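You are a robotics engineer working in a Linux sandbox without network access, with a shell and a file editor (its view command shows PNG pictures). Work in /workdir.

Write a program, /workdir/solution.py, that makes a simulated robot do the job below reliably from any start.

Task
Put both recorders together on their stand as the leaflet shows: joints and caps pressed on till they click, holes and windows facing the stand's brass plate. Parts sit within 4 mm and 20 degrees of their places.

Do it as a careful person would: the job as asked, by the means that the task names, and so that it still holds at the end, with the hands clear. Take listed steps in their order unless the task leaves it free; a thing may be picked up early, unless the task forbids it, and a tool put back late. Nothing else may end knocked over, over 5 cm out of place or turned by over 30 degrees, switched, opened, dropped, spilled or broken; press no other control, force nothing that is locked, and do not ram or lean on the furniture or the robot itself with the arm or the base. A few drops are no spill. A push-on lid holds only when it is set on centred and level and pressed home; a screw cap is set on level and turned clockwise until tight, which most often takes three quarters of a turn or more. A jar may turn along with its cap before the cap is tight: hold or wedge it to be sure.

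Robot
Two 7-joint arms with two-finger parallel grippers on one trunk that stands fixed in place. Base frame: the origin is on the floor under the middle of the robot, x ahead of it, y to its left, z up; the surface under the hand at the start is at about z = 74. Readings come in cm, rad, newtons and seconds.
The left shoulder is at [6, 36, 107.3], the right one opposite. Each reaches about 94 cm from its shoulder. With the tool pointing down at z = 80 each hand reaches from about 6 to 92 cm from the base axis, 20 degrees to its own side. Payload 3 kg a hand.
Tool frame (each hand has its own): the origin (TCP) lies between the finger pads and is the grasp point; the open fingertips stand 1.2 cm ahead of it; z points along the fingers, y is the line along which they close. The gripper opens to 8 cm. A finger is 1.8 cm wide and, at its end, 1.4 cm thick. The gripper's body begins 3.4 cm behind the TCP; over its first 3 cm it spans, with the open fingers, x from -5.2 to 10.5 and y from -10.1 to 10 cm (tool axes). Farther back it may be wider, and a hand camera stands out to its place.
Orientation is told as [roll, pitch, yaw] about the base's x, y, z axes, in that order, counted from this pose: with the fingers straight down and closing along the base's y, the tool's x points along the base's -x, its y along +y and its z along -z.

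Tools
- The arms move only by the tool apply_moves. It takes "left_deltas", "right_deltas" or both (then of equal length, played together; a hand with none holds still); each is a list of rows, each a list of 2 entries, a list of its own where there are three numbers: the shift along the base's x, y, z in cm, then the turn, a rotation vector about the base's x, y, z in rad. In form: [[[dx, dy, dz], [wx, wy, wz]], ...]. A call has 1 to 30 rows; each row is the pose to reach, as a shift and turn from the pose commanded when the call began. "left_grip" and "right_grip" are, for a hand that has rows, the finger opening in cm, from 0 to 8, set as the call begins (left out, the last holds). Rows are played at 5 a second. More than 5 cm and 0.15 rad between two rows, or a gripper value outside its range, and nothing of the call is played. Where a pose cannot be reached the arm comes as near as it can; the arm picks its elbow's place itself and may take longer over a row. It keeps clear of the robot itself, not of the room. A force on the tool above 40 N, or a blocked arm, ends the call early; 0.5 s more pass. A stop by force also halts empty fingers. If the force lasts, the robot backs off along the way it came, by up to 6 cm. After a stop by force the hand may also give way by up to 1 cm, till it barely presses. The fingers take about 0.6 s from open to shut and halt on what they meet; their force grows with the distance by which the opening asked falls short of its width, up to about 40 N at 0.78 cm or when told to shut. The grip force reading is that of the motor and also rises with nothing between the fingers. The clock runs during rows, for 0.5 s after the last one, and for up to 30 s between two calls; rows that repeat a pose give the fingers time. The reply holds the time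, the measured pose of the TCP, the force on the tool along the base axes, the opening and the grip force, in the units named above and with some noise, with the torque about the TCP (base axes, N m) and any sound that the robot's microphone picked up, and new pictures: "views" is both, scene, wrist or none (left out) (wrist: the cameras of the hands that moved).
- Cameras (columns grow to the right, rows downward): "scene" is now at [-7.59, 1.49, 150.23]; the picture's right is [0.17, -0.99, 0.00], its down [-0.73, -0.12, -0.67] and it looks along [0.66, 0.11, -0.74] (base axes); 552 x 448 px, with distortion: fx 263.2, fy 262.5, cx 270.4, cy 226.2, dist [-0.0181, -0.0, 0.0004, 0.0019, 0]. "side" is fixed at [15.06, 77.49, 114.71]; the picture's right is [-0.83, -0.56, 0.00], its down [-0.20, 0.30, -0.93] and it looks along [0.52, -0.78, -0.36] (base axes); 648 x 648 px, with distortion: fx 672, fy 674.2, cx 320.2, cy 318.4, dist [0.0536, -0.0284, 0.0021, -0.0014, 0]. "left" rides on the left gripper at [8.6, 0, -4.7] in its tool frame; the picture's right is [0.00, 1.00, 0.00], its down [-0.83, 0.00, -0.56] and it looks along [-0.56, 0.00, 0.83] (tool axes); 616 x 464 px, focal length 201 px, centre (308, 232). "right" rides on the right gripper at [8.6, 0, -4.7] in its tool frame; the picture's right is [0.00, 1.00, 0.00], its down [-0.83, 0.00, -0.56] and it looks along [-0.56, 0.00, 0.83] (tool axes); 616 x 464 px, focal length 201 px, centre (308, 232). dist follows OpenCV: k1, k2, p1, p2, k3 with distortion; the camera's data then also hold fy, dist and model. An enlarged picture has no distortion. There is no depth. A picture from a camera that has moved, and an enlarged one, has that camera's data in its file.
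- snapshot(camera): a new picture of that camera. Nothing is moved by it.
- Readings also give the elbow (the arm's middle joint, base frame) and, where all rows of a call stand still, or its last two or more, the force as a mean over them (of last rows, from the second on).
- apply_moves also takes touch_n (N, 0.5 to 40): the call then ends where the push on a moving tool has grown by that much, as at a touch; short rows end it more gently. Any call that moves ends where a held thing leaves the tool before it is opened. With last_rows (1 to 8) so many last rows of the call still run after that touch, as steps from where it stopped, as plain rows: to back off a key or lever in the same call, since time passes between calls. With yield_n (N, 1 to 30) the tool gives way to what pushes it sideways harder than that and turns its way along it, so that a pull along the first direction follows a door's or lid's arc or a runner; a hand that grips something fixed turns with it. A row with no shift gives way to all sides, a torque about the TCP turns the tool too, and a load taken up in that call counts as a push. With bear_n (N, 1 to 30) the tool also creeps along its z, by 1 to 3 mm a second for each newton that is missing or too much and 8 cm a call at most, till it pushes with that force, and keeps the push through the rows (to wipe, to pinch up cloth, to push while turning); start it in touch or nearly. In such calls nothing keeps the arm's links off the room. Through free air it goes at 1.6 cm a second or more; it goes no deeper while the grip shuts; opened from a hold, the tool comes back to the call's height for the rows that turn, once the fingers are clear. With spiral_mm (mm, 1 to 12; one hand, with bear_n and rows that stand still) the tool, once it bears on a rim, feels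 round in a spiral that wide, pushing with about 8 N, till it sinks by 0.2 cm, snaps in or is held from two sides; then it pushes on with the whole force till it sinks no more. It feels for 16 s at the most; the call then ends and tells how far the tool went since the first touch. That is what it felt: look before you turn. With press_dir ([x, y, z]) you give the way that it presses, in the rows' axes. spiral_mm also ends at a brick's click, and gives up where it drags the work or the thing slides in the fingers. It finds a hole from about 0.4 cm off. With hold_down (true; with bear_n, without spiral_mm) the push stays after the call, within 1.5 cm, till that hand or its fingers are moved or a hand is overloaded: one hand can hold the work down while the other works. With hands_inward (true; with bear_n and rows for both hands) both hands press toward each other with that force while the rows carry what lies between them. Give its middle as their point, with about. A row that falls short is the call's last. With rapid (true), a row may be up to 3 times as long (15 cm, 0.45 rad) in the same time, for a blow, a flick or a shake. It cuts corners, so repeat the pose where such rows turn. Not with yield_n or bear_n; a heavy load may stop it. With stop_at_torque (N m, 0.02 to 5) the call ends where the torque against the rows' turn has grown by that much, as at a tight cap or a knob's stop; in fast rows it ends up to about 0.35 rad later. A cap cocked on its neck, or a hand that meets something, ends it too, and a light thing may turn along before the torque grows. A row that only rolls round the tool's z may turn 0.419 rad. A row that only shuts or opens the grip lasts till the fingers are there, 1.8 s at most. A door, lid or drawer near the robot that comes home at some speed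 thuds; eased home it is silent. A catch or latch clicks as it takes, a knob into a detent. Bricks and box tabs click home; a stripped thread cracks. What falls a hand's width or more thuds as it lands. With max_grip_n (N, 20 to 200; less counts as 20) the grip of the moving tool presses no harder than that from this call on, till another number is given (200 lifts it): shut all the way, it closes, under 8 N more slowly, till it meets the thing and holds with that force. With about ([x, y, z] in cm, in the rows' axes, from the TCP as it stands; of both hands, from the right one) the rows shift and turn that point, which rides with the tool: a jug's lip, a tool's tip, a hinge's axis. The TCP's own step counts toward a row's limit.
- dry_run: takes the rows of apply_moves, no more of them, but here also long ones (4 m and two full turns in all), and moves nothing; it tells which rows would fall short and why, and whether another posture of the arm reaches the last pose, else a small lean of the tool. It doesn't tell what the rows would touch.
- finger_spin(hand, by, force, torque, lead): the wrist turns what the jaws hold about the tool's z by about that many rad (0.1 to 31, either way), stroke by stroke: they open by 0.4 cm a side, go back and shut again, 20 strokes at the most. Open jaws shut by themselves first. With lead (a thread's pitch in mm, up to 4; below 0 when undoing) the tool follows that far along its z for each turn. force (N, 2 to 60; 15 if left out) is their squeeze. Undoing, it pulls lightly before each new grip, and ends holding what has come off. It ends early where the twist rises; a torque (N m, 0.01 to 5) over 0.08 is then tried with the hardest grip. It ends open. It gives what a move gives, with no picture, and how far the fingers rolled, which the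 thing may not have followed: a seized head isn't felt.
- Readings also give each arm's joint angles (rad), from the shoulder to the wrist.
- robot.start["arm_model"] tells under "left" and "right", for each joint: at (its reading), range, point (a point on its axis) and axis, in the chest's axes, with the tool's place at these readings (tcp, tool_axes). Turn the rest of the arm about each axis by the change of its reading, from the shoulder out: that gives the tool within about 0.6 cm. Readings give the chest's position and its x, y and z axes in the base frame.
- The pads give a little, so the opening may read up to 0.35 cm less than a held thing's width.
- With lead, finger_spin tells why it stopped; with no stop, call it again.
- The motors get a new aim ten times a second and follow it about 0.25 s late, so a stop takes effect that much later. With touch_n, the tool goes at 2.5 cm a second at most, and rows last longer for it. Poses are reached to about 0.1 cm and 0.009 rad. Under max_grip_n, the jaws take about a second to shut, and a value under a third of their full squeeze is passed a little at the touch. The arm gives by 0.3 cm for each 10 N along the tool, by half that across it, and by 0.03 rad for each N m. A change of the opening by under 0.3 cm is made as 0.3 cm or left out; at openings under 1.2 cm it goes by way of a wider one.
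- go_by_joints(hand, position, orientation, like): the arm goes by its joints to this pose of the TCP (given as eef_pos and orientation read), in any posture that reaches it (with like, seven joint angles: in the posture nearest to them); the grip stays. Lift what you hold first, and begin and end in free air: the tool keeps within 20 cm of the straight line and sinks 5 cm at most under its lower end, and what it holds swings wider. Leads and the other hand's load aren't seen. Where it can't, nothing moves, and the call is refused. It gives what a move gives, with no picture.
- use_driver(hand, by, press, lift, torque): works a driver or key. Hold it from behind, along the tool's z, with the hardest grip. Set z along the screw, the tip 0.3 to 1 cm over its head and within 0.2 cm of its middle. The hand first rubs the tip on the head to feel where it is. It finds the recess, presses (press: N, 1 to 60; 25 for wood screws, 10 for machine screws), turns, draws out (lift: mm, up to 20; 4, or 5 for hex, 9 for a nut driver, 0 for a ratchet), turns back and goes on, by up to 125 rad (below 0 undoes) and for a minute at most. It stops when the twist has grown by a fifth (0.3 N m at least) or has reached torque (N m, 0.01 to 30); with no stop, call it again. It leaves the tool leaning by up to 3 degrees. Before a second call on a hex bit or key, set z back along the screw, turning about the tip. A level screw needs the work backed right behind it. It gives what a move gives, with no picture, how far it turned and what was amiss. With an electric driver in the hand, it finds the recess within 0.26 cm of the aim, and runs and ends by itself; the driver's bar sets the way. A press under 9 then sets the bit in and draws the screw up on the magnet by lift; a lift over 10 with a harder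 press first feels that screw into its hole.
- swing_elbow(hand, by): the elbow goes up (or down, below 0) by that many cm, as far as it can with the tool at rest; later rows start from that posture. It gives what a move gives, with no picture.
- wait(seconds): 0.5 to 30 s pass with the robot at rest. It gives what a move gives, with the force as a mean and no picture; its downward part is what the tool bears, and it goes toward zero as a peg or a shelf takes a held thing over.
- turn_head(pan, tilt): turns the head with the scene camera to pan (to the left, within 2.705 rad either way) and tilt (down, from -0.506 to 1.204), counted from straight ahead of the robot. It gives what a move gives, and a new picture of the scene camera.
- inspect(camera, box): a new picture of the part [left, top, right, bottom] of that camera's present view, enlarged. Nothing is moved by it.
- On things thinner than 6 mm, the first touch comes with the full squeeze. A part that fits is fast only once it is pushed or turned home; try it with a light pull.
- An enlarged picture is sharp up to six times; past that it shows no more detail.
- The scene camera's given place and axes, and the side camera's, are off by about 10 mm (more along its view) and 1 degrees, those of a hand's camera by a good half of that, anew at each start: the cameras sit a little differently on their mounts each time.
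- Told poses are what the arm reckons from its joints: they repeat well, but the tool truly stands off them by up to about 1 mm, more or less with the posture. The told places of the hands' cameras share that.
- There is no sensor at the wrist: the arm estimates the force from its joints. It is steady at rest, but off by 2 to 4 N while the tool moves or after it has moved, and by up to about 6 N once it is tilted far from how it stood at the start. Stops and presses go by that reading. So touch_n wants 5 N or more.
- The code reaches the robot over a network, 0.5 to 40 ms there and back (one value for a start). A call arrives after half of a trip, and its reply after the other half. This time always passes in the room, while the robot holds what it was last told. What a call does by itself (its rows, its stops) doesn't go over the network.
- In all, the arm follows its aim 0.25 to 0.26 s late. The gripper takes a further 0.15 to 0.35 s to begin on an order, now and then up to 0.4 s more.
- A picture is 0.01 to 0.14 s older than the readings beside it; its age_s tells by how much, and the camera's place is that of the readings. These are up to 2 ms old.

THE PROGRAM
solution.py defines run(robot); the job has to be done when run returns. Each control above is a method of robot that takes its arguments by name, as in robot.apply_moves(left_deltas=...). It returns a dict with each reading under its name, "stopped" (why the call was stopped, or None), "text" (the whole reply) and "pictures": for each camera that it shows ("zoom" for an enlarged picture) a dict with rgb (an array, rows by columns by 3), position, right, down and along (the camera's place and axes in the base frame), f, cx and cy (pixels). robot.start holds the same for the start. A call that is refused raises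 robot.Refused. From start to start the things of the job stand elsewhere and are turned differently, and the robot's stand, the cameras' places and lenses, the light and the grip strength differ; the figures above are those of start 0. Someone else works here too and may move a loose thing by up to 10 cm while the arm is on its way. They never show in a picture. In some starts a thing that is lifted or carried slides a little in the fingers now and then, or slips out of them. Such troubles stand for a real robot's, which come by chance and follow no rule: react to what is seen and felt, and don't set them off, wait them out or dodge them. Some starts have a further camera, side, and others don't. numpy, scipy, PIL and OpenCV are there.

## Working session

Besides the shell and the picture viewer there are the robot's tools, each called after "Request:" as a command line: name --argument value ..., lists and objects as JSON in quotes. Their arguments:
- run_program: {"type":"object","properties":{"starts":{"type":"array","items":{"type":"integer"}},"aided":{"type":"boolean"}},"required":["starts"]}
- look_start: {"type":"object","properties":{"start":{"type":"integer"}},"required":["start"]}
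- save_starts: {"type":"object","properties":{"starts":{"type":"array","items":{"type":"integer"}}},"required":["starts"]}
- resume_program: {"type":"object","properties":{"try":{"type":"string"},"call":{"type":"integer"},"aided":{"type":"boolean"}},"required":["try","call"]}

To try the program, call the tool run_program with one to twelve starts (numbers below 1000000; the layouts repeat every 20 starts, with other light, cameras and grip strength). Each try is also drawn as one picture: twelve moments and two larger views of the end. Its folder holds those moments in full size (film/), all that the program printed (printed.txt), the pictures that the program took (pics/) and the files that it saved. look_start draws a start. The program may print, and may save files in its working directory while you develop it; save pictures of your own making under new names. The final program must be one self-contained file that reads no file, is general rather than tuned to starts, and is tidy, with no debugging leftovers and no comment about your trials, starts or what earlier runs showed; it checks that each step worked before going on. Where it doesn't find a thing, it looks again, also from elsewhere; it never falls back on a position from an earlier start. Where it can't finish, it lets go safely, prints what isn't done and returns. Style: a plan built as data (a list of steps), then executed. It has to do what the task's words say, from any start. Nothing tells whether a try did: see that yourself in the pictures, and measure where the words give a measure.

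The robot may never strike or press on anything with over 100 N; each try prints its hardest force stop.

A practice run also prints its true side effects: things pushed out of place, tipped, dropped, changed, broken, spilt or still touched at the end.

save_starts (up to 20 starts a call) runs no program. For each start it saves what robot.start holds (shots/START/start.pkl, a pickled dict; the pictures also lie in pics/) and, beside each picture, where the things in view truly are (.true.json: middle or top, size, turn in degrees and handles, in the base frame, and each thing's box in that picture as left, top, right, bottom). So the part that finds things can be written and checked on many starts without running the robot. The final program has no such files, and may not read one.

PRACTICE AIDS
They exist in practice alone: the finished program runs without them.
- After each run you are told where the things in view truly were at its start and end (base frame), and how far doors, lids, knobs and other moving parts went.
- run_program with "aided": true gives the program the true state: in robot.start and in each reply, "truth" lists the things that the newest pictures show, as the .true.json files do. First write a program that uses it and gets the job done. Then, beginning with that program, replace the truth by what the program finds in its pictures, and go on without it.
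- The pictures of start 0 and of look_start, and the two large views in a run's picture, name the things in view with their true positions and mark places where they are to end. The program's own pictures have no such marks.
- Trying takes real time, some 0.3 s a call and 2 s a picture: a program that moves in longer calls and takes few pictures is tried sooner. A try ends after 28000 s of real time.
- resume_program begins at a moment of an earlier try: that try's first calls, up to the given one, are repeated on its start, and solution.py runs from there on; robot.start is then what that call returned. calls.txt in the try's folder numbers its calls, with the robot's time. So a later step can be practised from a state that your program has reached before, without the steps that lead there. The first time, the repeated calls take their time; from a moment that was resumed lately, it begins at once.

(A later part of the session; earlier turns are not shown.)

```bash
cd /workdir; cat src/60_arm.py src/70_cell.py
```

```text
# ---------------------------------------------------------------- one arm with its hand and camera

def near_to(way):
    """A rating for the ways to a camera."""
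    return lambda ways: 6 * angle_between(ways, way)


class Arm:
    """Moves one arm clear of all that the cell knows of, and takes pictures with its camera."""

    def __init__(self, cell, name):
        self.cell, self.name = cell, name
        start = cell.reading
        self.kin = Kinematics(start["arm_model"][name], np.array(start["chest position"]))
        self.side = np.sign(self.kin.shoulder[1])
        picture = start["pictures"][name]
        self.mount = inv(self.pose) @ frame(picture["along"], picture["right"], picture["position"])
        self.error = np.eye(4)      # the camera's true pose against that mount
        self.white = None           # the table top's signature in this camera
        self.focal, self.centre = picture["f"], np.array([picture["cx"], picture["cy"]])
        self.size = np.array(np.shape(picture["rgb"])[1::-1])
        postures = self.kin.postures(pose(TOOL_DOWN, self.kin.shoulder + [34, 2 * self.side, 5]))[1]
        self.rest = postures[np.argmin(self.strain(postures) + abs(postures[:, [0, 2, 4]]).sum(1))]

    def read(self, what):
        return np.array(self.cell.reading[f"{self.name}_{what}"], float)

    @property
    def pose(self):
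        return from_angles(self.read("eef_pos"), self.read("orientation"))

    @property
    def q(self):
        return self.read("joint angles")

    @property
    def gap(self):
        return float(self.read("finger_gap"))

    @property
    def force(self):
        return self.read("mean force" if f"{self.name}_mean force" in self.cell.reading else "force")

    @property
    def other(self):
        return next(arm for arm in self.cell.arms if arm is not self)

    @property
    def held(self):
        return next((part for part in self.cell.parts if part.bearer is self), None)

    def load(self):
        """The hand and what it holds, as balls in the tool frame."""
        balls = hand_balls(self.gap)
        return np.vstack([balls, carried(self.held.local, self.held.balls())]) if self.held else balls

    def balls(self, q=None, load=None):
        links = self.kin.links(self.q if q is None else q)
        return np.vstack([link_balls(self.kin, links), carried(links[3], self.load() if load is None else load)])

    def space(self, berth=0.0, reserved=()):
        """The room left by the other arm, where it stands and in the postures reserved for it."""
        others = np.vstack([self.other.balls(q) for q in (self.other.q, *reserved)])
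        return Space(self.kin, self.load(), self.cell.solids(), others + [0, 0, 0, berth])

    def screens(self):
        """Boxes for the fingers, the hand and the links, which may hide things from a camera."""
        P, reach = self.pose, self.gap / 2
        boxes = [box(P @ shift(0, side * (reach + out), z), size) for side in (1, -1)
                 for out, z, size in ((0.65, 0.15, (1.9, 1.5, 2.0)), (1.4, -2.2, (2.2, 2.4, 2.8)))]
        boxes += [box(P @ shift(z=-7), (5, 21, 7)), box(P @ shift(-3.7, 0, -6.4), (3.2, 3.2, 4)),
                  box(P @ shift(9, 0, -6), (4, 9, 4))]
        links = link_balls(self.kin, self.kin.links(self.q))
        return boxes + [box(pose(P[:3, :3], ball[:3]), [1.6 * ball[3]] * 3) for ball in links[7:]]

    # ---- judging moves

    def strain(self, q):
        """A cost for postures near the joints' stops, with a low elbow or with an upright upper arm."""
        elbow = at(self.kin.links(q)[0], self.kin.upper)
        return (10 * np.maximum(0, 0.45 - self.kin.room(q)) + 0.08 * np.maximum(0, 125 - elbow[..., 2])
                + 3 * np.maximum(0, 0.2 - abs(q[..., 1])))

    def rate(self, ways, gap, solids, margin=0.08):
        """What it costs to take the open hand along each way (a row of poses) while the other arm rests,
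        and the posture to begin in."""
        space = Space(self.kin, hand_balls(gap, 0.4), solids, self.other.balls(self.other.rest, hand_balls(8)))
        costs, starts = np.full(len(ways), np.inf), np.zeros((len(ways), 7))
        room, middle = np.full(len(ways), SKIN), ways.shape[1] // 2
        for k in np.argsort(abs(np.arange(ways.shape[1]) - middle)):
            free = room > margin
            room[free] = np.minimum(room[free], space.at_tool(ways[free, k]))
        free = np.flatnonzero(room > margin)
        effort = max(1, 200 // (len(free) + 16))
        index, q = self.kin.postures(ways[free, middle], min(14 * effort, 60))
        few = cheapest_each(index, self.strain(q), 3 * effort)
        index, q = free[index[few]], q[few]
        cost = 8 * np.maximum(0, margin + 0.35 - room[index])
        for k in (middle, -1, 0):
            there, reached = self.kin.follow(q, ways[index, k])
            spare = space.of_links(there)
            cost = cost + (self.strain(there) + np.maximum(0, 2.5 - spare)) / 3 + norm(there - q, axis=1)
            good = reached & (spare > 0.3) & (self.kin.room(there) > 0.06)
            index, q, cost, there = index[good], q[good], cost[good], there[good]
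        best = cheapest_each(index, cost)
        costs[index[best]], starts[index[best]] = cost[best], there[best]
        return costs, starts

    # ---- moving

    def travel(self, goals):
        """Goes by the joints to the first of the postures to which there is a free way; a part is carried
        low over the table if that can be done."""
        space, zones = self.space(), [(-np.inf, np.inf)]
        if self.held:
            zones = [self.cell.middle + [(-20 - more, -40, 0), (30, 40, 34 + 2 * more)] for more in (0, 6)] + zones
        way = next(filter(None, (space.path(self.q, goal, zone, self.cell.rng) for goal in goals for zone in zones)), None)
        if way is None:
            raise NoWay(f"the {self.name} arm finds no free way")
        for stop in way:
            for q in np.linspace(self.q, stop, int(abs(stop - self.q).max() / 1.3) + 2)[1:]:
                self.swing(q)

    def swing(self, q, halvings=2):
        P = self.kin.tool(q)
        try:
            reply = self.cell.call("go_by_joints", hand=self.name, position=P[:3, 3].tolist(),
                                   orientation=to_angles(P), like=q.tolist())
        except self.cell.robot.Refused as refusal:
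            if not halvings:
                raise NoWay(f"a move of the {self.name} arm was refused: {refusal}") from None
            self.swing((self.q + q) / 2, halvings - 1)
            return self.swing(q, halvings - 1)
        if reply["stopped"]:
            raise Trouble(f"the {self.name} arm was {reply['stopped']}")

    def park(self):
        """Goes aside and up, out of the other arm's way."""
        if abs(self.q - self.rest).max() > 0.15:
            try:
                self.travel([self.rest])
            except NoWay:
                self.other.travel([self.other.rest])
                self.travel([self.rest])

    def make_way(self):
        """Parks, and checks from there that the stand is where it was."""
        self.park()
        self.cell.watch_stand(self)

    def rows(self, steps, grip=None, **options):
        """Plays shifts and turns, counted from the pose last commanded."""
        options[f"{self.name}_deltas"] = [[list(map(float, row[:3])), list(map(float, row[3:]))] for row in steps]
        if grip is not None:
            options[f"{self.name}_grip"] = float(grip)
        return self.cell.call("apply_moves", **options)

    def glide(self, P, pace=1.5, **options):
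        """Goes straight to the pose P, by pace cm a row at the most; tells whether it got there unhindered."""
        now = self.pose
        way = np.r_[P[:3, 3] - now[:3, 3], rotvec(P[:3, :3] @ now[:3, :3].T)]
        count = min(29, int(max(norm(way[:3]) / pace, norm(way[3:]) / 0.08)) + 1)
        reply = self.rows(np.outer(np.r_[1:count + 1, count] / count, way), **options)
        return not reply["stopped"] and norm(self.pose[:3, 3] - P[:3, 3]) < 0.6

    def grip(self, gap):
        self.rows(np.zeros((5, 6)), gap)

    # ---- looking

    def picture(self, box):
        picture = self.cell.call("inspect", camera=self.name, box=[int(v) for v in box])["pictures"]["zoom"]
        scan = Scan(picture, self.pose @ self.mount, self.error, self.white)
        scan.screens = [(thing, solid) for thing in self.cell.things for solid in thing.solids()]
        scan.screens += [(None, solid) for solid in self.screens()[:5] + self.other.screens()]
        return scan

    def look(self, points, margin=2.5):
        """An enlarged picture that holds the points with that many cm to spare."""
        local = apply(inv(self.pose @ self.mount @ self.error), np.atleast_2d(points))
        scale = self.focal / np.maximum(local[:, 2:], 2)
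        uv = np.clip(local[:, :2] * scale + self.centre, 0, self.size)
        low, high = np.maximum(uv - margin * scale, 0).min(0), np.minimum(uv + margin * scale, self.size).max(0)
        half = self.size / 2 * np.clip(((high - low) / self.size).max(), 1 / 6, 1)
        middle = np.clip((low + high) / 2, half, self.size - half)
        return self.picture(np.r_[middle - half, middle + half])

    def bring_camera(self, points, distance, rating, reserved=()):
        """Takes the camera to a free place from which it sees the points, above all the first of them;
        rating gives a cost for each way from them to the camera."""
        space = self.space(2.5, reserved)
        self.travel(q for stretch in (1, 1, 1.3, 1.7)
                    for q in islice(self.lookouts(np.atleast_2d(points), distance * stretch, rating, space), 0, 80, 40))

    def lookouts(self, points, distance, rating, space):
        """Free postures in which the camera faces the points from about that distance, the best first."""
        rng = self.cell.rng
        ways = unit(rng.normal(size=(5000, 3)))
        eyes = points.mean(0) + ways * distance * rng.uniform(0.95, 1.25, (5000, 1))
        solids = self.cell.solids() + self.other.screens()
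        hidden = [screened(eyes, point + 1.8 * unit(eyes - point), solids) for point in points]
        costs = rating(ways) + 12 * hidden[0] + 10 * np.mean(hidden, 0)
        best = np.argsort(costs * rng.uniform(0.3, 1, 5000))[:900]
        ways, eyes, costs = ways[best], eyes[best], costs[best]
        poses = frame(-ways, rng.normal(size=ways.shape), eyes) @ pose(rot(0, -0.15)) @ inv(self.mount)
        free = space.at_tool(poses) > 2.5
        index, q = self.kin.postures(poses[free], 12)
        q = q[np.argsort(costs[free][index] + self.strain(q) + 0.5 * norm(q - self.q, axis=1)
                         + 0.5 * norm((q - self.rest)[:, :3], axis=1))]
        for first in range(0, len(q), 300):
            some = q[first:first + 300]
            yield from some[(space.of_links(some) > 1) & (self.kin.room(some) > 0.1)]

    def look_at_fingers(self):
        """Finds where the camera truly sits from pictures of the hand's own pads; returns those pictures."""
        for aside in (0, 8, -12, -20):
            self.glide(moved(self.kin.tool(self.rest), aside * self.side * Y), pace=4)
            pairs = []
            for gap in (2.5, 8.0):
                self.grip(gap)
                scan, fingers = self.picture(np.r_[self.centre - [150, -8], self.centre + [150, 232]]), make_fingers(self.gap)
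                scan.screens, fingers.pose = [], self.pose
                pairs.append((scan, fingers))
            if fit_camera_to_fingers(pairs):
                return pairs
        raise Trouble(f"the {self.name} camera does not make out its own fingers")


# ---------------------------------------------------------------- the room as the robot knows it

OVERVIEWS = [(64, 22), (50, 32), (74, 12), (42, 12)]    # the middles of the areas surveyed in turn, y to each arm's side


class Cell:
    """The robot, and what is known of the things round it."""

    def __init__(self, robot):
        self.robot, self.reading, self.rng = robot, robot.start, np.random.default_rng(0)
        self.stand, self.boards, self.parts = make_stand(), make_boards(), make_parts()
        self.things = [self.stand, *self.boards, *self.parts]
        self.arms = [Arm(self, name) for name in ("left", "right")]
        self.middle = None      # between the two boards
        self.covered = []       # the pegs and parts that have a part on them
        right = min(-54, *(arm.balls()[:, 1].min() - 10 for arm in self.arms))
        self.room = self.furniture(top=TABLE + 6, leaflet=75, right=right, left=75)

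    @staticmethod
    def furniture(top, leaflet, right, left):
        """The table, the leaning leaflet with all behind it, the walls and the head's mast."""
        return [box(shift(160, 0, top - 50), (290, 400, 100)),
                box(shift(leaflet, 0, TABLE) @ pose(rot(1, 0.42)) @ shift(10, 0, 14), (20, 400, 31)),
                box(shift(leaflet + 69, 0, 100), (100, 400, 400)), box(shift(-10, 0, 120), (24, 24, 90)),
                box(shift(0, right - 50, 100), (400, 100, 400)), box(shift(0, left + 50, 100), (400, 100, 400))]

    def solids(self, without=None):
        return self.room + [solid for thing in self.things if thing is not without and thing.bearer not in self.arms
                            for solid in thing.solids()]

    def part(self, name):
        return next(part for part in self.parts if part.name == name)

    def site(self, step):
        """The thing that the step's part goes onto, the part's pose there, and how far it slides to get there."""
        if step.onto in PEGS:
            base, point, depth = self.stand, [*PEGS[step.onto][:2], STAND_TOP], PEG_HEIGHT
        else:
            base = self.part(step.onto)
            point, depth = step.height * Z, base.length - step.height
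        return base, frame(Z, -self.stand.pose[:3, 1], at(base.pose, point)), depth

    def note_done(self, step):
        """From now on the step's part moves with the stand, and hides the peg that it is on."""
        self.part(step.part).pass_to(self.stand)
        self.covered.append(step.onto)
        self.stand.shape = make_stand(self.covered).shape

    def call(self, tool, **arguments):
        reply = getattr(self.robot, tool)(**arguments)
        if "left_eef_pos" in reply:
            self.reading = reply
        for arm in self.arms:
            if (part := arm.held) and arm.gap < 1.0:
                part.bearer = part.local = None
                raise Trouble(f"the {part.name} slipped out of the fingers")
        return reply

    def overview(self, turn):
        """Two pictures of the table from each hand."""
        scans = {}
        for arm in self.arms:
            x, y = OVERVIEWS[turn % len(OVERVIEWS)]
            centre = np.array([x, y * arm.side, TABLE + 1])
            area = centre + [(a, b, 0) for a in (-20, 20) for b in (-24, 24)]
            arm.other.park()
            scans[arm] = []
            for way in ((-0.1, 0.15 * arm.side, 1), (-0.75, -0.35 * arm.side, 1)):
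                arm.bring_camera(centre, 44, near_to(way + self.rng.normal(0, 0.35 * bool(turn), 3) * [1, 1, 0]))
                scans[arm].append(scan := arm.look(area, 0))
                scan.screens = [(None, solid) for owner, solid in scan.screens if not owner or owner.bearer in self.arms]
            if arm.white is None:
                arm.white = np.mean([scan.table_tone() for scan in scans[arm]], 0)
            for scan in scans[arm]:
                scan.white = arm.white
        return scans[self.arms[0]] + scans[self.arms[1]]

    def get_bearings(self):
        """Finds out how the cameras sit, and where the stand, the boards and the parts are."""
        for arm in self.arms:
            arm.park()
        fingers = [pair for arm in self.arms for pair in arm.look_at_fingers()]
        fixtures = [self.stand, *self.boards]
        doubts = {thing: doubt_of(thing, 0.4) for thing in fixtures}
        doubts.update({thing: np.repeat([0.04, 0.001], 3) for _, thing in fingers})
        for turn in range(2 * len(OVERVIEWS)):
            scans = self.overview(turn)
            if all(self.find_fixture(thing, scans) for thing in fixtures):
                fit(fingers + list(product(scans, fixtures)), doubts, (1.6, 1.2, 0.8, 0.8, 0.4, 0.2),
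                    mounts=(0.2, 0.012), slack=(0, 0))
                if min(thing.support for thing in fixtures) > 0.8 - 0.02 * turn:
                    break
        else:
            raise Trouble("the stand and the boards were not found")
        x, y, _ = self.middle = np.mean([board.middle for board in self.boards], 0)
        self.room = self.furniture(top=TABLE - BRUSH, leaflet=x + 16.3, right=y - 63, left=y + 75)
        self.find_parts(scans)
        self.match_boards()

    def find_fixture(self, thing, scans):
        """Finds the stand or a board, near its last place if it has one; tells whether it did."""
        before = thing.pose
        if before is None:
            others = [board.middle for board in self.boards if board.pose is not None and thing is not self.stand]
            spots = SPOTS[(norm(SPOTS[:, None] - np.reshape(others, (-1, 3)), axis=-1) > 20).all(1)]
        else:
            spots = SPOTS[norm(SPOTS - thing.middle, axis=1) < 16]
        found = before is not None and settle(thing, scans, [before]) or search(thing, scans, spots, self.rng)
        if not found:
            thing.pose = before
        elif thing is not self.stand and before is not None and thing.pose[:3, 0] @ before[:3, 0] < 0:
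            thing.pose = thing.pose @ spin(np.pi)
        return found

    def watch_stand(self, arm):
        """Looks, from where the arm is, whether the stand is still in its place; if it is not, finds it."""
        stand, before = self.stand, self.stand.pose
        scan = arm.look(stand.middle, 20)
        fit([(scan, stand)], {stand: doubt_of(stand, 0.2)}, (0.5, 0.25))
        borne, seen = stand.tally.sum(1)
        if borne < 0.8 * seen - 3:
            stand.pose = before
            if not self.find_fixture(stand, [scan]) and borne < 0.5 * seen - 8:
                self.survey(stand)
                raise Trouble("the stand was not seen in its place")
        change = inv(before) @ stand.pose
        if change[0, 0] > 0 and norm(change[:2, 3]) + 5 * abs(change[1, 0]) > 1.2:
            raise Trouble("the stand has been moved")
        stand.pose = before

    def find_parts(self, scans, more=()):
        """Finds the loose parts, the large ones first: each where it was, else round the boards and the stand,
        at one of the further poses, or anywhere on the table."""
        near = cdist(SPOTS, [thing.middle for thing in (self.stand, *self.boards)]).min(1) < 18
        table = (SPOTS[:, 0] < self.middle[0] + 16) & (SPOTS[:, 0] > self.middle[0] - 36)
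        for thing in [self.stand, *sorted(self.parts, key=lambda part: (not part.bearer, -part.length))]:
            if thing is not self.stand and not thing.bearer:
                before, thing.marks = thing.pose, False
                if not (before is not None and settle(thing, scans, [before])
                        or any(search(thing, scans, SPOTS[table & area], self.rng, more) for area in (near, ~near))):
                    thing.pose = before
            for scan in scans if thing.bearer not in self.arms else ():
                scan.account_for(thing)

    def match_boards(self):
        """Tells the boards and their ways round apart by the long parts between their posts."""
        cradled = [part for part in self.parts if part.pose is not None and part.cradled]
        axes = np.vstack([[0 * Z]] + [apply(part.pose, part.balls()[:, :3]) for part in cradled])

        def emptiness(poses):
            posts = [at(P @ place, 0 * Z) for board, P in zip(self.boards, poses) for place, _, _ in board.blocks[1:]]
            return np.minimum(cdist(posts, axes).min(1), 3.5).sum()

        options = [np.array([board.pose for board in self.boards[::order]]) @ spin(turns)
                   for order in (1, -1) for turns in product((0, np.pi), repeat=2)]
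        self.boards[0].pose, self.boards[1].pose = min(options, key=emptiness)

    def survey(self, wanted, more=()):
        """Looks over the table, from further places each time, till the wanted thing is found."""
        for turn in range(2 * len(OVERVIEWS)):
            scans = self.overview(turn)
            found = [thing for thing in (self.stand, *self.boards) if self.find_fixture(thing, scans)]
            self.find_parts(scans, more)
            if wanted in found or wanted in self.parts and wanted.pose is not None:
                return
        raise Trouble(f"the {wanted.name} was not found")

    def close_up(self, arm, part):
        scan = arm.look(part.ends)
        for thing in [self.stand, *self.parts]:
            if thing is not part:
                scan.account_for(thing)
        return scan

    def examine(self, part, *goal):
        """Looks at a loose part from close by, to tell its ends apart and to find its marks; returns the pictures."""
        if part.pose is None:
            self.survey(part, goal)
        arm = min(self.arms, key=lambda arm: norm(arm.kin.shoulder - part.middle))
        arm.other.make_way()
        heading = np.arctan2(part.pose[1, 2], part.pose[0, 2] + 1e-9) + 0.45
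        heading += np.pi * (np.cos(heading) > 0)
        part.marks, scans = False, []
        for turn in (0, 2, 1, 3):
            arm.bring_camera([part.middle, *part.ends], 19 + 0.5 * part.length,
                             near_to(rot(2, heading + turn * np.pi / 2)[:, 0] + 0.85 * Z))
            scans.append(self.close_up(arm, part))
            if len(scans) == 2:
                spots = SPOTS[norm((SPOTS - part.middle)[:, :2], axis=1) < 1.6]
                if not search(part, scans, spots, self.rng, [part.pose]):
                    part.pose = None
                    raise Trouble(f"the {part.name} is not where it was")
            if len(scans) >= 2:
                board = min(self.boards, key=lambda board: norm(board.middle - part.middle))
                fit(list(product(scans, (part, board))), {part: doubt_of(part, 0.1), board: doubt_of(board, 0.12)},
                    (0.4, 0.25, 0.1))
                if not part.keyed or find_marks(part, scans):
                    return scans
        unseen = -sum(unit(scan.pose[:3, 3] - part.middle) for scan in scans)
        part.pose = frame(part.pose[:3, 2], unseen, part.pose[:3, 3])
        return scans
```

```bash
cd /workdir; cat src/75_grasps.py src/90_plan.py
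```

```text
# ---------------------------------------------------------------- choosing grasps

BACK = np.array([7, 4.5, 3, 2, 1.2, 0.6])       # distances at which the way to a grasp is checked
STANDOFF = BACK[0]
TILTS = np.radians([-90, -60, -45, -30, -15, 0, 15, 30, 45, 60, 90])
SHALLOWS = (0.22, 0.48, 0.78)   # how far the fingers may stop short of the part's axis
TURNS = spin(np.arange(24) * np.pi / 12)
WRIST_BALLS = np.array([(0, 0, -17, 6), (0, 0, -23, 8)])
EASY = 6.0      # placings that cost less are not weighed against a change of hands


def ways_through(P, come, go):
    """For each tool pose, the poses on a straight way to it from one direction and on from it in another."""
    come, go = (np.broadcast_to(way, P[:, :3, 3].shape)[:, None] for way in (come, go))
    return moved(P[:, None], np.concatenate([BACK[:, None] * come, 0 * come, BACK[::-1, None] * go], 1))


def cheapest(cell, options, ratings, what):
    """From each arm's costs and postures for the options: the best arm, option and posture."""
    if not any(np.isfinite(costs).any() for costs, _ in ratings):
        raise Trouble(f"the fingers cannot get at {what}")
    costs, starts = zip(*ratings)
    a, k = divmod(np.argmin(costs), len(options))
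    return cell.arms[a], options[k], starts[a][k]


def all_round(part, grasps, offset=0.0):
    """The grasps turned about the part's axis by steps, beginning at that offset from its uppermost side."""
    uppermost = spin(np.arctan2(part.pose[2, 1], part.pose[2, 0]) + offset)
    return ((uppermost @ TURNS)[:, None] @ np.array(grasps)).reshape(-1, 4, 4)


def grasps_of(part, offsets=(0.0, 0.0)):
    """Tool poses in the part's frame at which it can be held, all round its axis, and a cost for each."""
    grasps, costs = [], []
    for site, tilt, flip, shallow in product(part.sites, TILTS + offsets[0], (1, -1), (0, *SHALLOWS)):
        ahead = -np.array([np.cos(tilt), 0, np.sin(tilt)])
        grasp = frame(ahead, flip * np.cross(Y, ahead), site * Z)
        contact = 0.1 * np.sum(2 * part.radius_at(site + np.linspace(-0.8, 0.8, 17)) > part.width_at(grasp) - 0.1)
        grasp = grasp @ shift(z=-shallow)
        spare = clearance(carried(grasp, HAND_BALLS), [], part.balls())
        if spare > 0.3 and not (shallow and abs(tilt) > 1.1):
            grasps.append(grasp)
            costs.append(1.7 - contact + 3 * shallow + 5 * shallow ** 2 + max(0, 1.2 - spare) + 0.08 * abs(site - part.pivot)
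                         + 0.4 * abs(np.sin(2 * tilt)))
    return all_round(part, grasps, offsets[1]), np.tile(costs, len(TURNS))


def rate_picking(arm, part, grasps):
    P = part.pose @ grasps
    solids = arm.cell.solids(part)
    costs, starts = arm.rate(ways_through(P, -P[:, :3, 2], Z), part.opening(grasps[0]), solids)
    free = np.flatnonzero(np.isfinite(costs))
    shut = np.reshape([carried(P[k], finger_balls(part.width_at(grasps[k]))) for k in free], (-1, 2 * len(FINGER_BALLS), 4))
    spare = clearance(shut, solids)
    costs[free] += np.where(spare > 0.05, 12 * np.maximum(0, 0.35 - spare), np.inf)
    for miss in part.misses:
        costs += 6 * np.exp(-norm(P[:, :3, 3] - miss[:3, 3], axis=1) ** 2 - (3 * angle_between(P[:, :3, 2], miss[:3, 2])) ** 2)
    return costs + 4 * abs(P[:, 2, 1]), starts


def rate_placing(arm, part, goal, grasps):
    """Costs of setting the part on its goal with each grasp, and the postures above it; to reach round
    from the far side is dear, as it shuts out the other hand's camera."""
    P = goal @ grasps
    costs, starts = arm.rate(ways_through(P, Z, -P[:, :3, 2]), part.opening(), arm.cell.solids(part))
    fingers = carried(grasps, finger_balls(part.opening()))
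    costs[(fingers[..., 2] - np.minimum(fingers[..., 3], 0.9)).min(1) < 0.15] = np.inf
    return costs + 8 * np.maximum(0, P[:, 1, 2] * arm.side) ** 2, starts


def plan_placing(arm, goal, extras=(0,)):
    """The cheapest way to set the held part on as it is held, in one of the turns for which there are extra costs:
    (cost, the part's pose, the posture above it)."""
    costs, starts = rate_placing(arm, arm.held, goal, TURNS[:len(extras)] @ inv(arm.held.local))
    best = np.argmin(costs := costs + extras)
    return costs[best], goal @ TURNS[best], starts[best]


def plan_handover(giver, part, given, grasps, costs):
    """The cheapest way for the other hand to take the part with one of the grasps:
    (cost, that grasp, the giver's posture, the taker's posture before it), or None."""
    cell, taker = giver.cell, giver.other
    hand = np.vstack([hand_balls(part.opening(), 0.5), finger_balls(part.opening() - 1.2), WRIST_BALLS])
    swept = np.array([shift(z=-back) for back in (0, 1, 2.5, STANDOFF)])
    in_the_way = carried(given @ swept, hand).reshape(-1, 4)
    usable = np.flatnonzero(np.isfinite(costs))
    spare = clearance(carried(grasps[usable], hand), [], in_the_way[:len(hand)])
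    costs = (costs[usable] + 2 * np.maximum(0, 2.5 - spare) + 2 * grasps[usable, :3, 2] @ given[:3, 2])[spare > 0.35]
    usable = usable[spare > 0.35]
    plans = []
    for k in np.argsort(costs)[:60:3]:
        taken = grasps[usable[k]]
        if clearance(carried(taken @ swept, hand), [], in_the_way).min() < 0.3:
            continue
        spots = cell.middle * X + [-14, 0, TABLE + 20] + cell.rng.uniform(-1, 1, (300, 3)) * [6, 8, 7]
        H = pose(Rotation.random(300, cell.rng).as_matrix(), spots) @ shift(z=-(given[2, 3] + taken[2, 3]) / 2)
        H = H[((H @ taken - H @ given)[:, 1, 2] * giver.side > 0.3)
              & (clearance(carried(H, part.balls()), cell.solids(part)) > 3)]
        giving, give_at = giver.rate(ways_through(H @ given, 0 * Z, -(H @ given)[:, :3, 2]), part.opening(), cell.solids(part), 2.5)
        taking, take_at = taker.rate(ways_through(H @ taken, -(H @ taken)[:, :3, 2], 0 * Z), part.opening(), cell.solids(part), 2.5)
        for n in np.argsort(giving + taking)[:8]:
            if np.isfinite(giving[n] + taking[n]):
                postures = {giver: give_at[n], taker: taker.kin.follow(take_at[n], H[n] @ taken)[0][0]}
                if all(Space(arm.kin, hand, [], arm.other.balls(postures[arm.other], hand_balls(4))).of_links(q) > 2
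                       for arm, q in postures.items()):
                    plans.append((costs[k] + giving[n] + taking[n], taken, give_at[n], take_at[n]))
                    break
        if len(plans) == 3:
            break
    return min(plans, key=lambda plan: plan[0], default=None)


def placing_costs(arm, part, goal, grasps, wanted, any_turn):
    """The costs of placing with the wanted ones of all the grasps, if need be in the turn that suits best."""
    wanted, costs = wanted.reshape(len(TURNS), -1), np.full(len(grasps), np.inf)
    rated = np.flatnonzero(wanted.any(0) & (np.arange(len(TURNS)) % 2 == 0)[:, None] if any_turn else wanted)
    costs[rated] = rate_placing(arm, part, goal, grasps[rated])[0]
    return np.tile(costs.reshape(wanted.shape).min(0), len(TURNS)) if any_turn else costs


def taking_costs(arm, part, goal, grasps, flaws):
    return flaws + placing_costs(arm, part, goal, grasps, flaws < 2.5, not part.keyed)


def turning_costs(cell, part, goal):
    """For each turn in which the part may stand on its place, what it costs to take it there and turn it right."""
    grasps, flaws = grasps_of(part)
    tables = np.reshape([placing_costs(arm, part, goal, grasps, flaws < 2.5, False) for arm in cell.arms], (2, len(TURNS), -1))
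    return np.array([(np.roll(tables, -k, 1) + tables).min() for k in range(len(TURNS))])


def plan_picking_by_ends(cell, part):
    """For a short part that is hemmed in, and has to be laid somewhere else first."""
    grasps = all_round(part, [frame(-X, flip * Y, part.pivot * Z) @ shift(z=-shallow)
                              for flip in (1, -1) for shallow in SHALLOWS])
    return cheapest(cell, grasps, [rate_picking(arm, part, grasps) for arm in cell.arms if not part.cradled],
                    f"the {part.name}")


def shut_in(cell, part, earlier):
    """Whether the earlier steps will leave the hands only a few ways to the part, and fewer than now."""
    def ways():
        return sum(np.isfinite(rate_picking(arm, part, grasps_of(part)[0])[0]).sum() for arm in cell.arms)

    now, poses = ways(), [each.pose for each in cell.parts]
    for step in earlier:
        cell.part(step.part).pose = cell.site(step)[1]
    later = ways()
    for each, P in zip(cell.parts, poses):
        each.pose = P
    return later < min(now, 5)


def plan_picking(cell, part, goal=None, loose_fit=False):
    """The arm, the grasp and the posture before it with which the part gets to its goal most easily."""
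    for offsets in [(0, 0), *cell.rng.uniform(-0.13, 0.13, (6, 2))]:
        grasps, flaws = grasps_of(part, offsets)
        picking, starts = zip(*(rate_picking(arm, part, grasps) for arm in cell.arms))
        picking = np.array(picking) + flaws
        if np.isfinite(picking).any():
            break
    else:
        return plan_picking_by_ends(cell, part)
    if goal is None:
        return cheapest(cell, grasps, list(zip(picking, starts)), f"the {part.name}")
    options = [(picking.min() + 100, picking.argmin())]

    def weigh_placing(any_turn, extra):
        placing = np.array([placing_costs(arm, part, goal, grasps, costs < picking.min() + 8, any_turn)
                            for arm, costs in zip(cell.arms, picking)])
        total = picking + placing + 4 * (placing > EASY) + extra
        options.append((total.min(), total.argmin()))

    weigh_placing(not part.marks, 0)
    if loose_fit and part.marks and min(options)[0] > picking.min() + EASY:
        weigh_placing(True, 2 * EASY)
    if min(options)[0] > picking.min() + (4 if loose_fit else 1) * EASY:
        taking = [taking_costs(arm.other, part, goal, grasps, flaws) for arm in cell.arms]
        tried, enough = [], len(options) + 2
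        for flat in np.argsort(picking.ravel())[:np.isfinite(picking).sum()]:
            a, g = divmod(flat, len(grasps))
            if len(tried) < 6 and len(options) < enough and all(a != b or abs(grasps[g] - grasps[h]).max() > 0.7 for b, h in tried):
                tried.append((a, g))
                if plan := plan_handover(cell.arms[a], part, grasps[g], grasps, taking[a]):
                    options.append((picking[a, g] + plan[0] + 3, flat))
    a, g = divmod(min(options)[1], len(grasps))
    return cell.arms[a], grasps[g], starts[a][g]


def plan_setting_down(arm):
    """A free place on the table for the held part: (the tool's pose there, the posture above it)."""
    cell, part, count = arm.cell, arm.held, 1500
    spots = cell.middle + cell.rng.uniform(-1, 1, (count, 3)) * [16, 36, 0] - 6 * X
    toward_hand = np.arctan2(*-inv(part.local)[1::-1, 2])
    rests = np.array([frame(X, Z, (-part.pivot, 0, part.radius)) @ spin(-toward_hand), pose()])
    upright = cell.rng.random(count) < 0.3
    H = pose(rot(2, cell.rng.uniform(0, 2 * np.pi, count)), spots) @ rests[upright.astype(int)]
    free = clearance(carried(H, part.balls()), cell.solids()[1:]) > 3.5
    P = H[free] @ inv(part.local)
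    costs, starts = arm.rate(ways_through(P, Z, -P[:, :3, 2]), part.opening(inv(part.local)), cell.solids(), 0.02)
    costs += upright[free] * (part.length - 8) + 0.3 * np.maximum(0, 24 - norm(spots[free] - cell.stand.middle, axis=1))
    if not np.isfinite(costs).any():
        raise Trouble(f"there is no place to set the {part.name} down")
    return P[costs.argmin()], starts[costs.argmin()]


# ---------------------------------------------------------------- the plan

@dataclass
class Step:
    """One picture of the leaflet: a part goes onto a peg of the stand or onto another part."""
    part: str
    onto: str
    height: float = 0.0     # of the part's lower end above that of the part under it
    clicks: bool = True


PLAN = [Step("cream body", "thin peg", clicks=False),
        Step("cream head", "cream body", 15.69),
        Step("cream cap", "cream head", 6.78),
        Step("brown foot", "thick peg", clicks=False),
        Step("brown body", "brown foot", 4.525),
        Step("brown head", "brown body", 16.4),
        Step("brown cap", "brown head", 8.88)]


def run(robot):
    cell, to_do = Cell(robot), list(PLAN)
    try:
        cell.get_bearings()
        for k, step in enumerate(PLAN):
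            if not cell.part(step.part).cradled:
                lay_ready(cell, cell.part(step.part), PLAN[:k])
        while to_do:
            carry_out(cell, to_do[0])
            print(f"The {to_do[0].part} sits on the {to_do.pop(0).onto}.")
    except Trouble as trouble:
        print(f"Stopped: {trouble}. Not put on: {', '.join(step.part for step in to_do)}.")
    for arm in sorted(cell.arms, key=lambda arm: arm.held is None):
        try:
            if arm.held:
                set_down(arm)
            arm.park()
        except Trouble as trouble:
            print(f"The {arm.name} hand is not clear: {trouble}.")
```

```bash
cd /workdir; cat src/80_skills.py
```

```text
# ---------------------------------------------------------------- handling the parts

def recognised(thing):
    """Whether the last fit bore the thing out, both along and across it."""
    borne, seen = thing.tally
    return thing.support > 0.6 and (borne + 4 > 0.45 * seen).all()


def check_hold(arm, more=()):
    """Looks how the part sits in the fingers now, also in further pictures; tells how far its ends have slid."""
    part, rng = arm.held, arm.cell.rng
    scans, before, ends = [arm.look(part.ends), *more], part.pose, part.ends
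    fit([(scan, part) for scan in scans], {part: doubt_of(part, 0.15)}, (0.4, 0.2, 0.1))
    if not recognised(part):
        slides = rng.uniform(-1, 1, (4000, 6)) * [3.5, 0, 2, 0.1, 1.5, 0.1] * rng.random((4000, 2)).repeat(3, 1) ** 2
        slid = arm.pose @ pose(Rotation.from_rotvec(slides[:, 3:]).as_matrix(), slides[:, :3]) @ inv(arm.pose) @ before
        if not settle(part, scans, [before, *promising(part, scans, slid, 3, rng)]):
            part.pose = before
    return norm(part.ends - ends, axis=1).max()


def take(arm, part, grasp):
    """From the standoff: looks whether the part is still there, goes in and shuts the fingers on it."""
    for back in (STANDOFF, 2.5):
        arm.glide(part.pose @ grasp @ shift(z=-back))
        scan, before = arm.look(part.ends), part.pose
        fit([(scan, part)], {part: doubt_of(part, 0.12)}, (0.4, 0.2, 0.1))
        if not recognised(part):
            part.pose, amiss = before, "is not where it was"
            if colour_rating(part, [scan], before[None])[0] < 0.75:
                break
    else:
        amiss = "could not be reached"
        arm.glide(part.pose @ grasp, pace=0.4, touch_n=8)
        if norm(arm.pose[:3, 3] - (part.pose @ grasp)[:3, 3]) < 0.35:
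            arm.grip(0)
            if abs(arm.gap + 0.15 - part.width_at(grasp)) < 0.3:
                return part.pass_to(arm)
            amiss = "is not between the fingers as it should be"
            arm.grip(part.opening(grasp))
    part.misses.append(part.pose @ grasp)
    arm.glide(part.pose @ grasp @ shift(z=-STANDOFF))
    raise Trouble(f"the {part.name} {amiss}")


def withdraw(arm, gap):
    arm.grip(gap)
    arm.glide(arm.pose @ shift(z=-STANDOFF), pace=1.0)


def let_go(arm):
    part = arm.held
    gap = part.opening(inv(part.local))
    part.pass_to(None)
    withdraw(arm, gap)


def fetch(part, arm, grasp, posture):
    arm.other.make_way()
    arm.grip(part.opening(grasp))
    arm.travel([posture])
    take(arm, part, grasp)
    arm.glide(moved(arm.pose, STANDOFF * Z), pace=1.0)
    check_hold(arm)


def hand_over(giver, grasp, giving, taking):
    part, taker = giver.held, giver.other
    taker.park()
    giver.travel([giving])
    if check_hold(giver) < 0.5:
        gap = part.opening(inv(part.local))
        taker.grip(part.opening(grasp))
        taker.travel([taking])
        take(taker, part, grasp)
        withdraw(giver, gap)
        check_hold(taker, [giver.look(part.ends)])


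def set_down(arm):
    """Lays the held part on a free place of the table."""
    P, posture = plan_setting_down(arm)
    arm.other.make_way()
    arm.travel([posture])
    arm.glide(moved(P, 1.5 * Z))
    arm.glide(P, pace=0.2, touch_n=6)
    let_go(arm)


def press(arm, seat, step, depth):
    """Pushes the tool down to the pose seat, till the joint clicks or stands firm, and takes the load off again;
    tells whether a joint has been pressed home."""
    def short():
        return arm.pose[2, 3] - seat[2, 3]

    at_rest = arm.force
    arm.glide(moved(seat, (0.9 if step.clicks else 0.2) * Z), pace=0.3, touch_n=6)
    if not step.clicks and short() > 1:
        arm.rows(np.zeros((5, 6)), bear_n=10, spiral_mm=2, press_dir=[0, 0, -1])
    aim, clicked, firm = arm.pose[2, 3], False, False
    while short() > -0.8 and aim > seat[2, 3] - 3 and not (clicked or firm):
        reply = arm.rows([[0, 0, -0.2, 0, 0, 0]] * 3)
        aim = arm.pose[2, 3] if reply["stopped"] else aim - 0.2
        enough = 9 if not step.clicks else 14 if short() > depth - 0.3 else 31
        clicked, firm = "snap" in reply["text"], reply["stopped"] or (arm.force - at_rest)[2] > enough
    arm.rows([[0, 0, (arm.pose[2, 3] - aim) * share, 0, 0, 0] for share in (0.5, 1, 1)])
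    return step.clicks and (clicked or firm and not arm.held and short() < 0.3)


def push_home(cell, step, part):
    """Presses a part that is in its joint but has not clicked, from above with the shut fingers."""
    _, goal, depth = cell.site(step)
    tips = [pose(TOOL_DOWN, 1.2 * Z), frame(X, Z, 0.9 * Z)]
    seats = moved((TURNS[:, None] @ tips).reshape(-1, 4, 4), at(goal, part.length * Z))
    arm, seat, posture = cheapest(cell, seats, [arm.rate(ways_through(seats, Z, Z), 0, cell.solids(part)) for arm in cell.arms],
                                  f"the top of the {part.name}")
    arm.other.make_way()
    arm.grip(0)
    arm.travel([posture])
    part.home = press(arm, seat, step, depth)
    arm.glide(moved(seat, STANDOFF * Z))


def measure(scans, part, base, joint):
    """Fits a part and the thing under it together; returns the covariance of their places against each
    other at the joint, or None if they did not both show."""
    before = part.pose, base.pose
    for scan in scans:
        scan.slack = np.eye(4)
    spread = fit(list(product(scans, (part, base))), {part: doubt_of(part, 0.2), base: doubt_of(base, 0.15)},
                 (0.6, 0.4, 0.2, 0.1))
    if not (recognised(part) and recognised(base)):
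        part.pose, base.pose = before
        return None
    J = np.hstack([sign * np.c_[thing.pose[:3, :3], np.cross(thing.pose[:3, :3].T, point - thing.middle).T]
                   for sign, thing, point in ((1, part, part.ends[0]), (-1, base, joint))])
    return J @ spread[:12, :12] @ J.T


def measure_joint(helper, step, sight, reserved):
    """Looks at the held part and its place from the side, and from further sides till it is sure of how they
    stand to each other; returns the pictures."""
    part, base = helper.other.held, helper.cell.site(step)[0]
    scans, sides = [helper.other.look(sight)], []

    def rating(ways):
        level = unit(ways * [1, 1, 0])
        costs = 25 * np.maximum(0, abs(ways[:, 2] - 0.25) - 0.25) + sum(10 / len(sides) * (level @ side) ** 4 for side in sides)
        wanted = part.keyed * (0.5 if part.marks or sides else 4)
        return costs + wanted * np.maximum(0, angle_between(level, part.pose[:3, 0]) - 0.6)

    for count in range(1, 6):
        helper.bring_camera(sight, 20 + 0.5 * part.length, rating, reserved)
        scans.append(helper.look(sight))
        sides.append(unit((scans[-1].pose[:3, 3] - sight[0]) * [1, 1, 0]))
        if count > 1:
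            spread = measure(scans, part, base, sight[0])
            if spread is None and check_hold(helper.other, scans[1:]):
                spread = measure(scans, part, base, sight[0])
            if spread is None and count > 2:
                break
            if spread is not None and np.linalg.eigvalsh(spread).max() < (0.012 * count) ** 2:
                return scans
    if not recognised(base):
        helper.cell.survey(helper.cell.stand)
    raise Trouble(f"the {part.name} and its place could not be measured")


def mount(arm, step, place, posture, any_turn):
    """Takes the held part over its place, measures it there with both cameras, and sets it on."""
    cell, part, helper = arm.cell, arm.held, arm.other
    depth = cell.site(step)[2]
    helper.make_way()
    arm.travel([posture])
    cell.watch_stand(helper)
    if check_hold(arm) > 0.6:
        return
    arm.glide(moved(place, (depth + 1.3) * Z) @ inv(part.local))
    sight = np.vstack([place[:3, 3] + np.outer([depth + 0.6, depth - 0.5, -1.5 * step.clicks], Z), part.ends])
    reserved = arm.kin.follow([arm.q] * 2, place @ inv(part.local) @ [shift(), shift(z=-STANDOFF)])[0]
    scans = measure_joint(helper, step, sight, reserved)
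    if part.keyed and not part.marks and (find_marks(part, scans) or step.clicks):
        return
    goal = cell.site(step)[1]
    seat = frame(Z, (part.pose if any_turn else goal)[:3, 0], goal[:3, 3]) @ inv(part.local)
    above = moved(seat, (depth + 0.6) * Z)
    if norm(above[:3, 3] - arm.pose[:3, 3]) > 1.5 or norm(rotvec(above[:3, :3] @ arm.pose[:3, :3].T)) > 0.2:
        return
    part.home = arm.glide(above, pace=0.3) and arm.glide(above) and press(arm, seat, step, depth)
    if not part.home:
        check_hold(arm)
        if not -0.5 < part.pose[2, 3] - goal[2, 3] < depth - 0.4:
            arm.glide(moved(above, 2 * Z), pace=0.5)
            raise Trouble(f"the {part.name} did not go onto its place")
    let_go(arm)
    part.pose = frame(Z, part.pose[:3, 0], goal[:3, 3])
    return [helper.look(sight), arm.look(sight)]


def deliver(arm, step):
    """Takes the held part one move nearer to its place; returns pictures of it if that has set it there."""
    cell, part, goal = arm.cell, arm.held, arm.cell.site(step)[1]
    cost, place, posture = plan_placing(arm, goal, [0] if part.marks else cell.rng.random(len(TURNS)) * (1 + 3 * part.keyed))
    options = [(cost + 4 * (cost > EASY), mount, (step, place, posture, not part.marks)), (100, set_down, ())]
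    if cost > EASY and part.marks and not step.clicks:
        detour, place, posture = plan_placing(arm, goal, turning_costs(cell, part, goal) / 2)
        options.append((detour + 1.5 * EASY, mount, (step, place, posture, True)))
        cost = min(cost, detour)
    if cost > EASY and not held_by_ends(inv(part.local)):
        grasps, flaws = grasps_of(part)
        costs = taking_costs(arm.other, part, goal, grasps, flaws)
        if plan := plan_handover(arm, part, inv(part.local), grasps, costs):
            options.append((plan[0] + 3, hand_over, plan[1:]))
    _, move, arguments = min(options, key=lambda option: option[0])
    return move(arm, *arguments)


def misfit(part, goal):
    """How far the part is from its goal: sideways, in height, in lean and in turn."""
    off = inv(goal) @ part.pose
    return norm(off[:2, 3]), off[2, 3], angle_between(off[:3, 2], Z), abs(np.arctan2(off[1, 0], off[0, 0])) * part.keyed


def attend_to(cell, step, part, scans):
    """Looks at a part that no hand holds; tells whether it sits as it should, else presses it home or picks it up."""
    base, goal, depth = cell.site(step)
    if not scans or measure(scans, part, base, goal[:3, 3]) is None or part.keyed and not part.marks:
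        scans = cell.examine(part, goal)
        if norm(part.pose[:3, 3] - goal[:3, 3]) < 3:
            measure(scans, part, base, goal[:3, 3])
    aside, height, lean, turn = misfit(part, cell.site(step)[1])
    if not (step.clicks and aside < 1 and -1 < height < depth - 0.3):
        if aside < 0.3 and abs(height) < 0.25 and lean < 0.08 and turn < 0.2:
            return True
        fetch(part, *plan_picking(cell, part, cell.site(step)[1], not step.clicks))
    elif not part.home:
        push_home(cell, step, part)
    elif abs(height) < 0.4 and lean < 0.08 and turn < 0.3:
        return True
    else:
        raise Trouble(f"the {part.name} does not sit as it should")
    return False


def lay_ready(cell, part, earlier):
    """Lays a part on a free place if the earlier steps would shut it in where it is."""
    for _ in range(5):
        try:
            if not part.bearer:
                cell.examine(part)
                if not shut_in(cell, part, earlier):
                    return
                fetch(part, *plan_picking(cell, part))
            set_down(part.bearer)
        except Trouble as trouble:
            print(f"{part.name}: {trouble}")
    if part.bearer:
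        raise Trouble(f"the {part.name} could not be laid ready")


def carry_out(cell, step):
    """Works at one step till the part is seen to sit as it should; a hold that keeps failing is given up."""
    part, scans, troubles, with_this_hold = cell.part(step.part), None, 0, 0
    for _ in range(40):
        try:
            if part.bearer:
                scans = deliver(part.bearer, step) if with_this_hold < 3 else set_down(part.bearer)
            elif attend_to(cell, step, part, scans):
                return cell.note_done(step)
            else:
                scans, with_this_hold = None, 0
        except Trouble as trouble:
            print(f"{part.name}: {trouble}")
            scans, troubles, with_this_hold = None, troubles + 1, with_this_hold + bool(part.bearer)
            if troubles > 10:
                break
    raise Trouble(f"the {part.name} could not be put on the {step.onto}")
```

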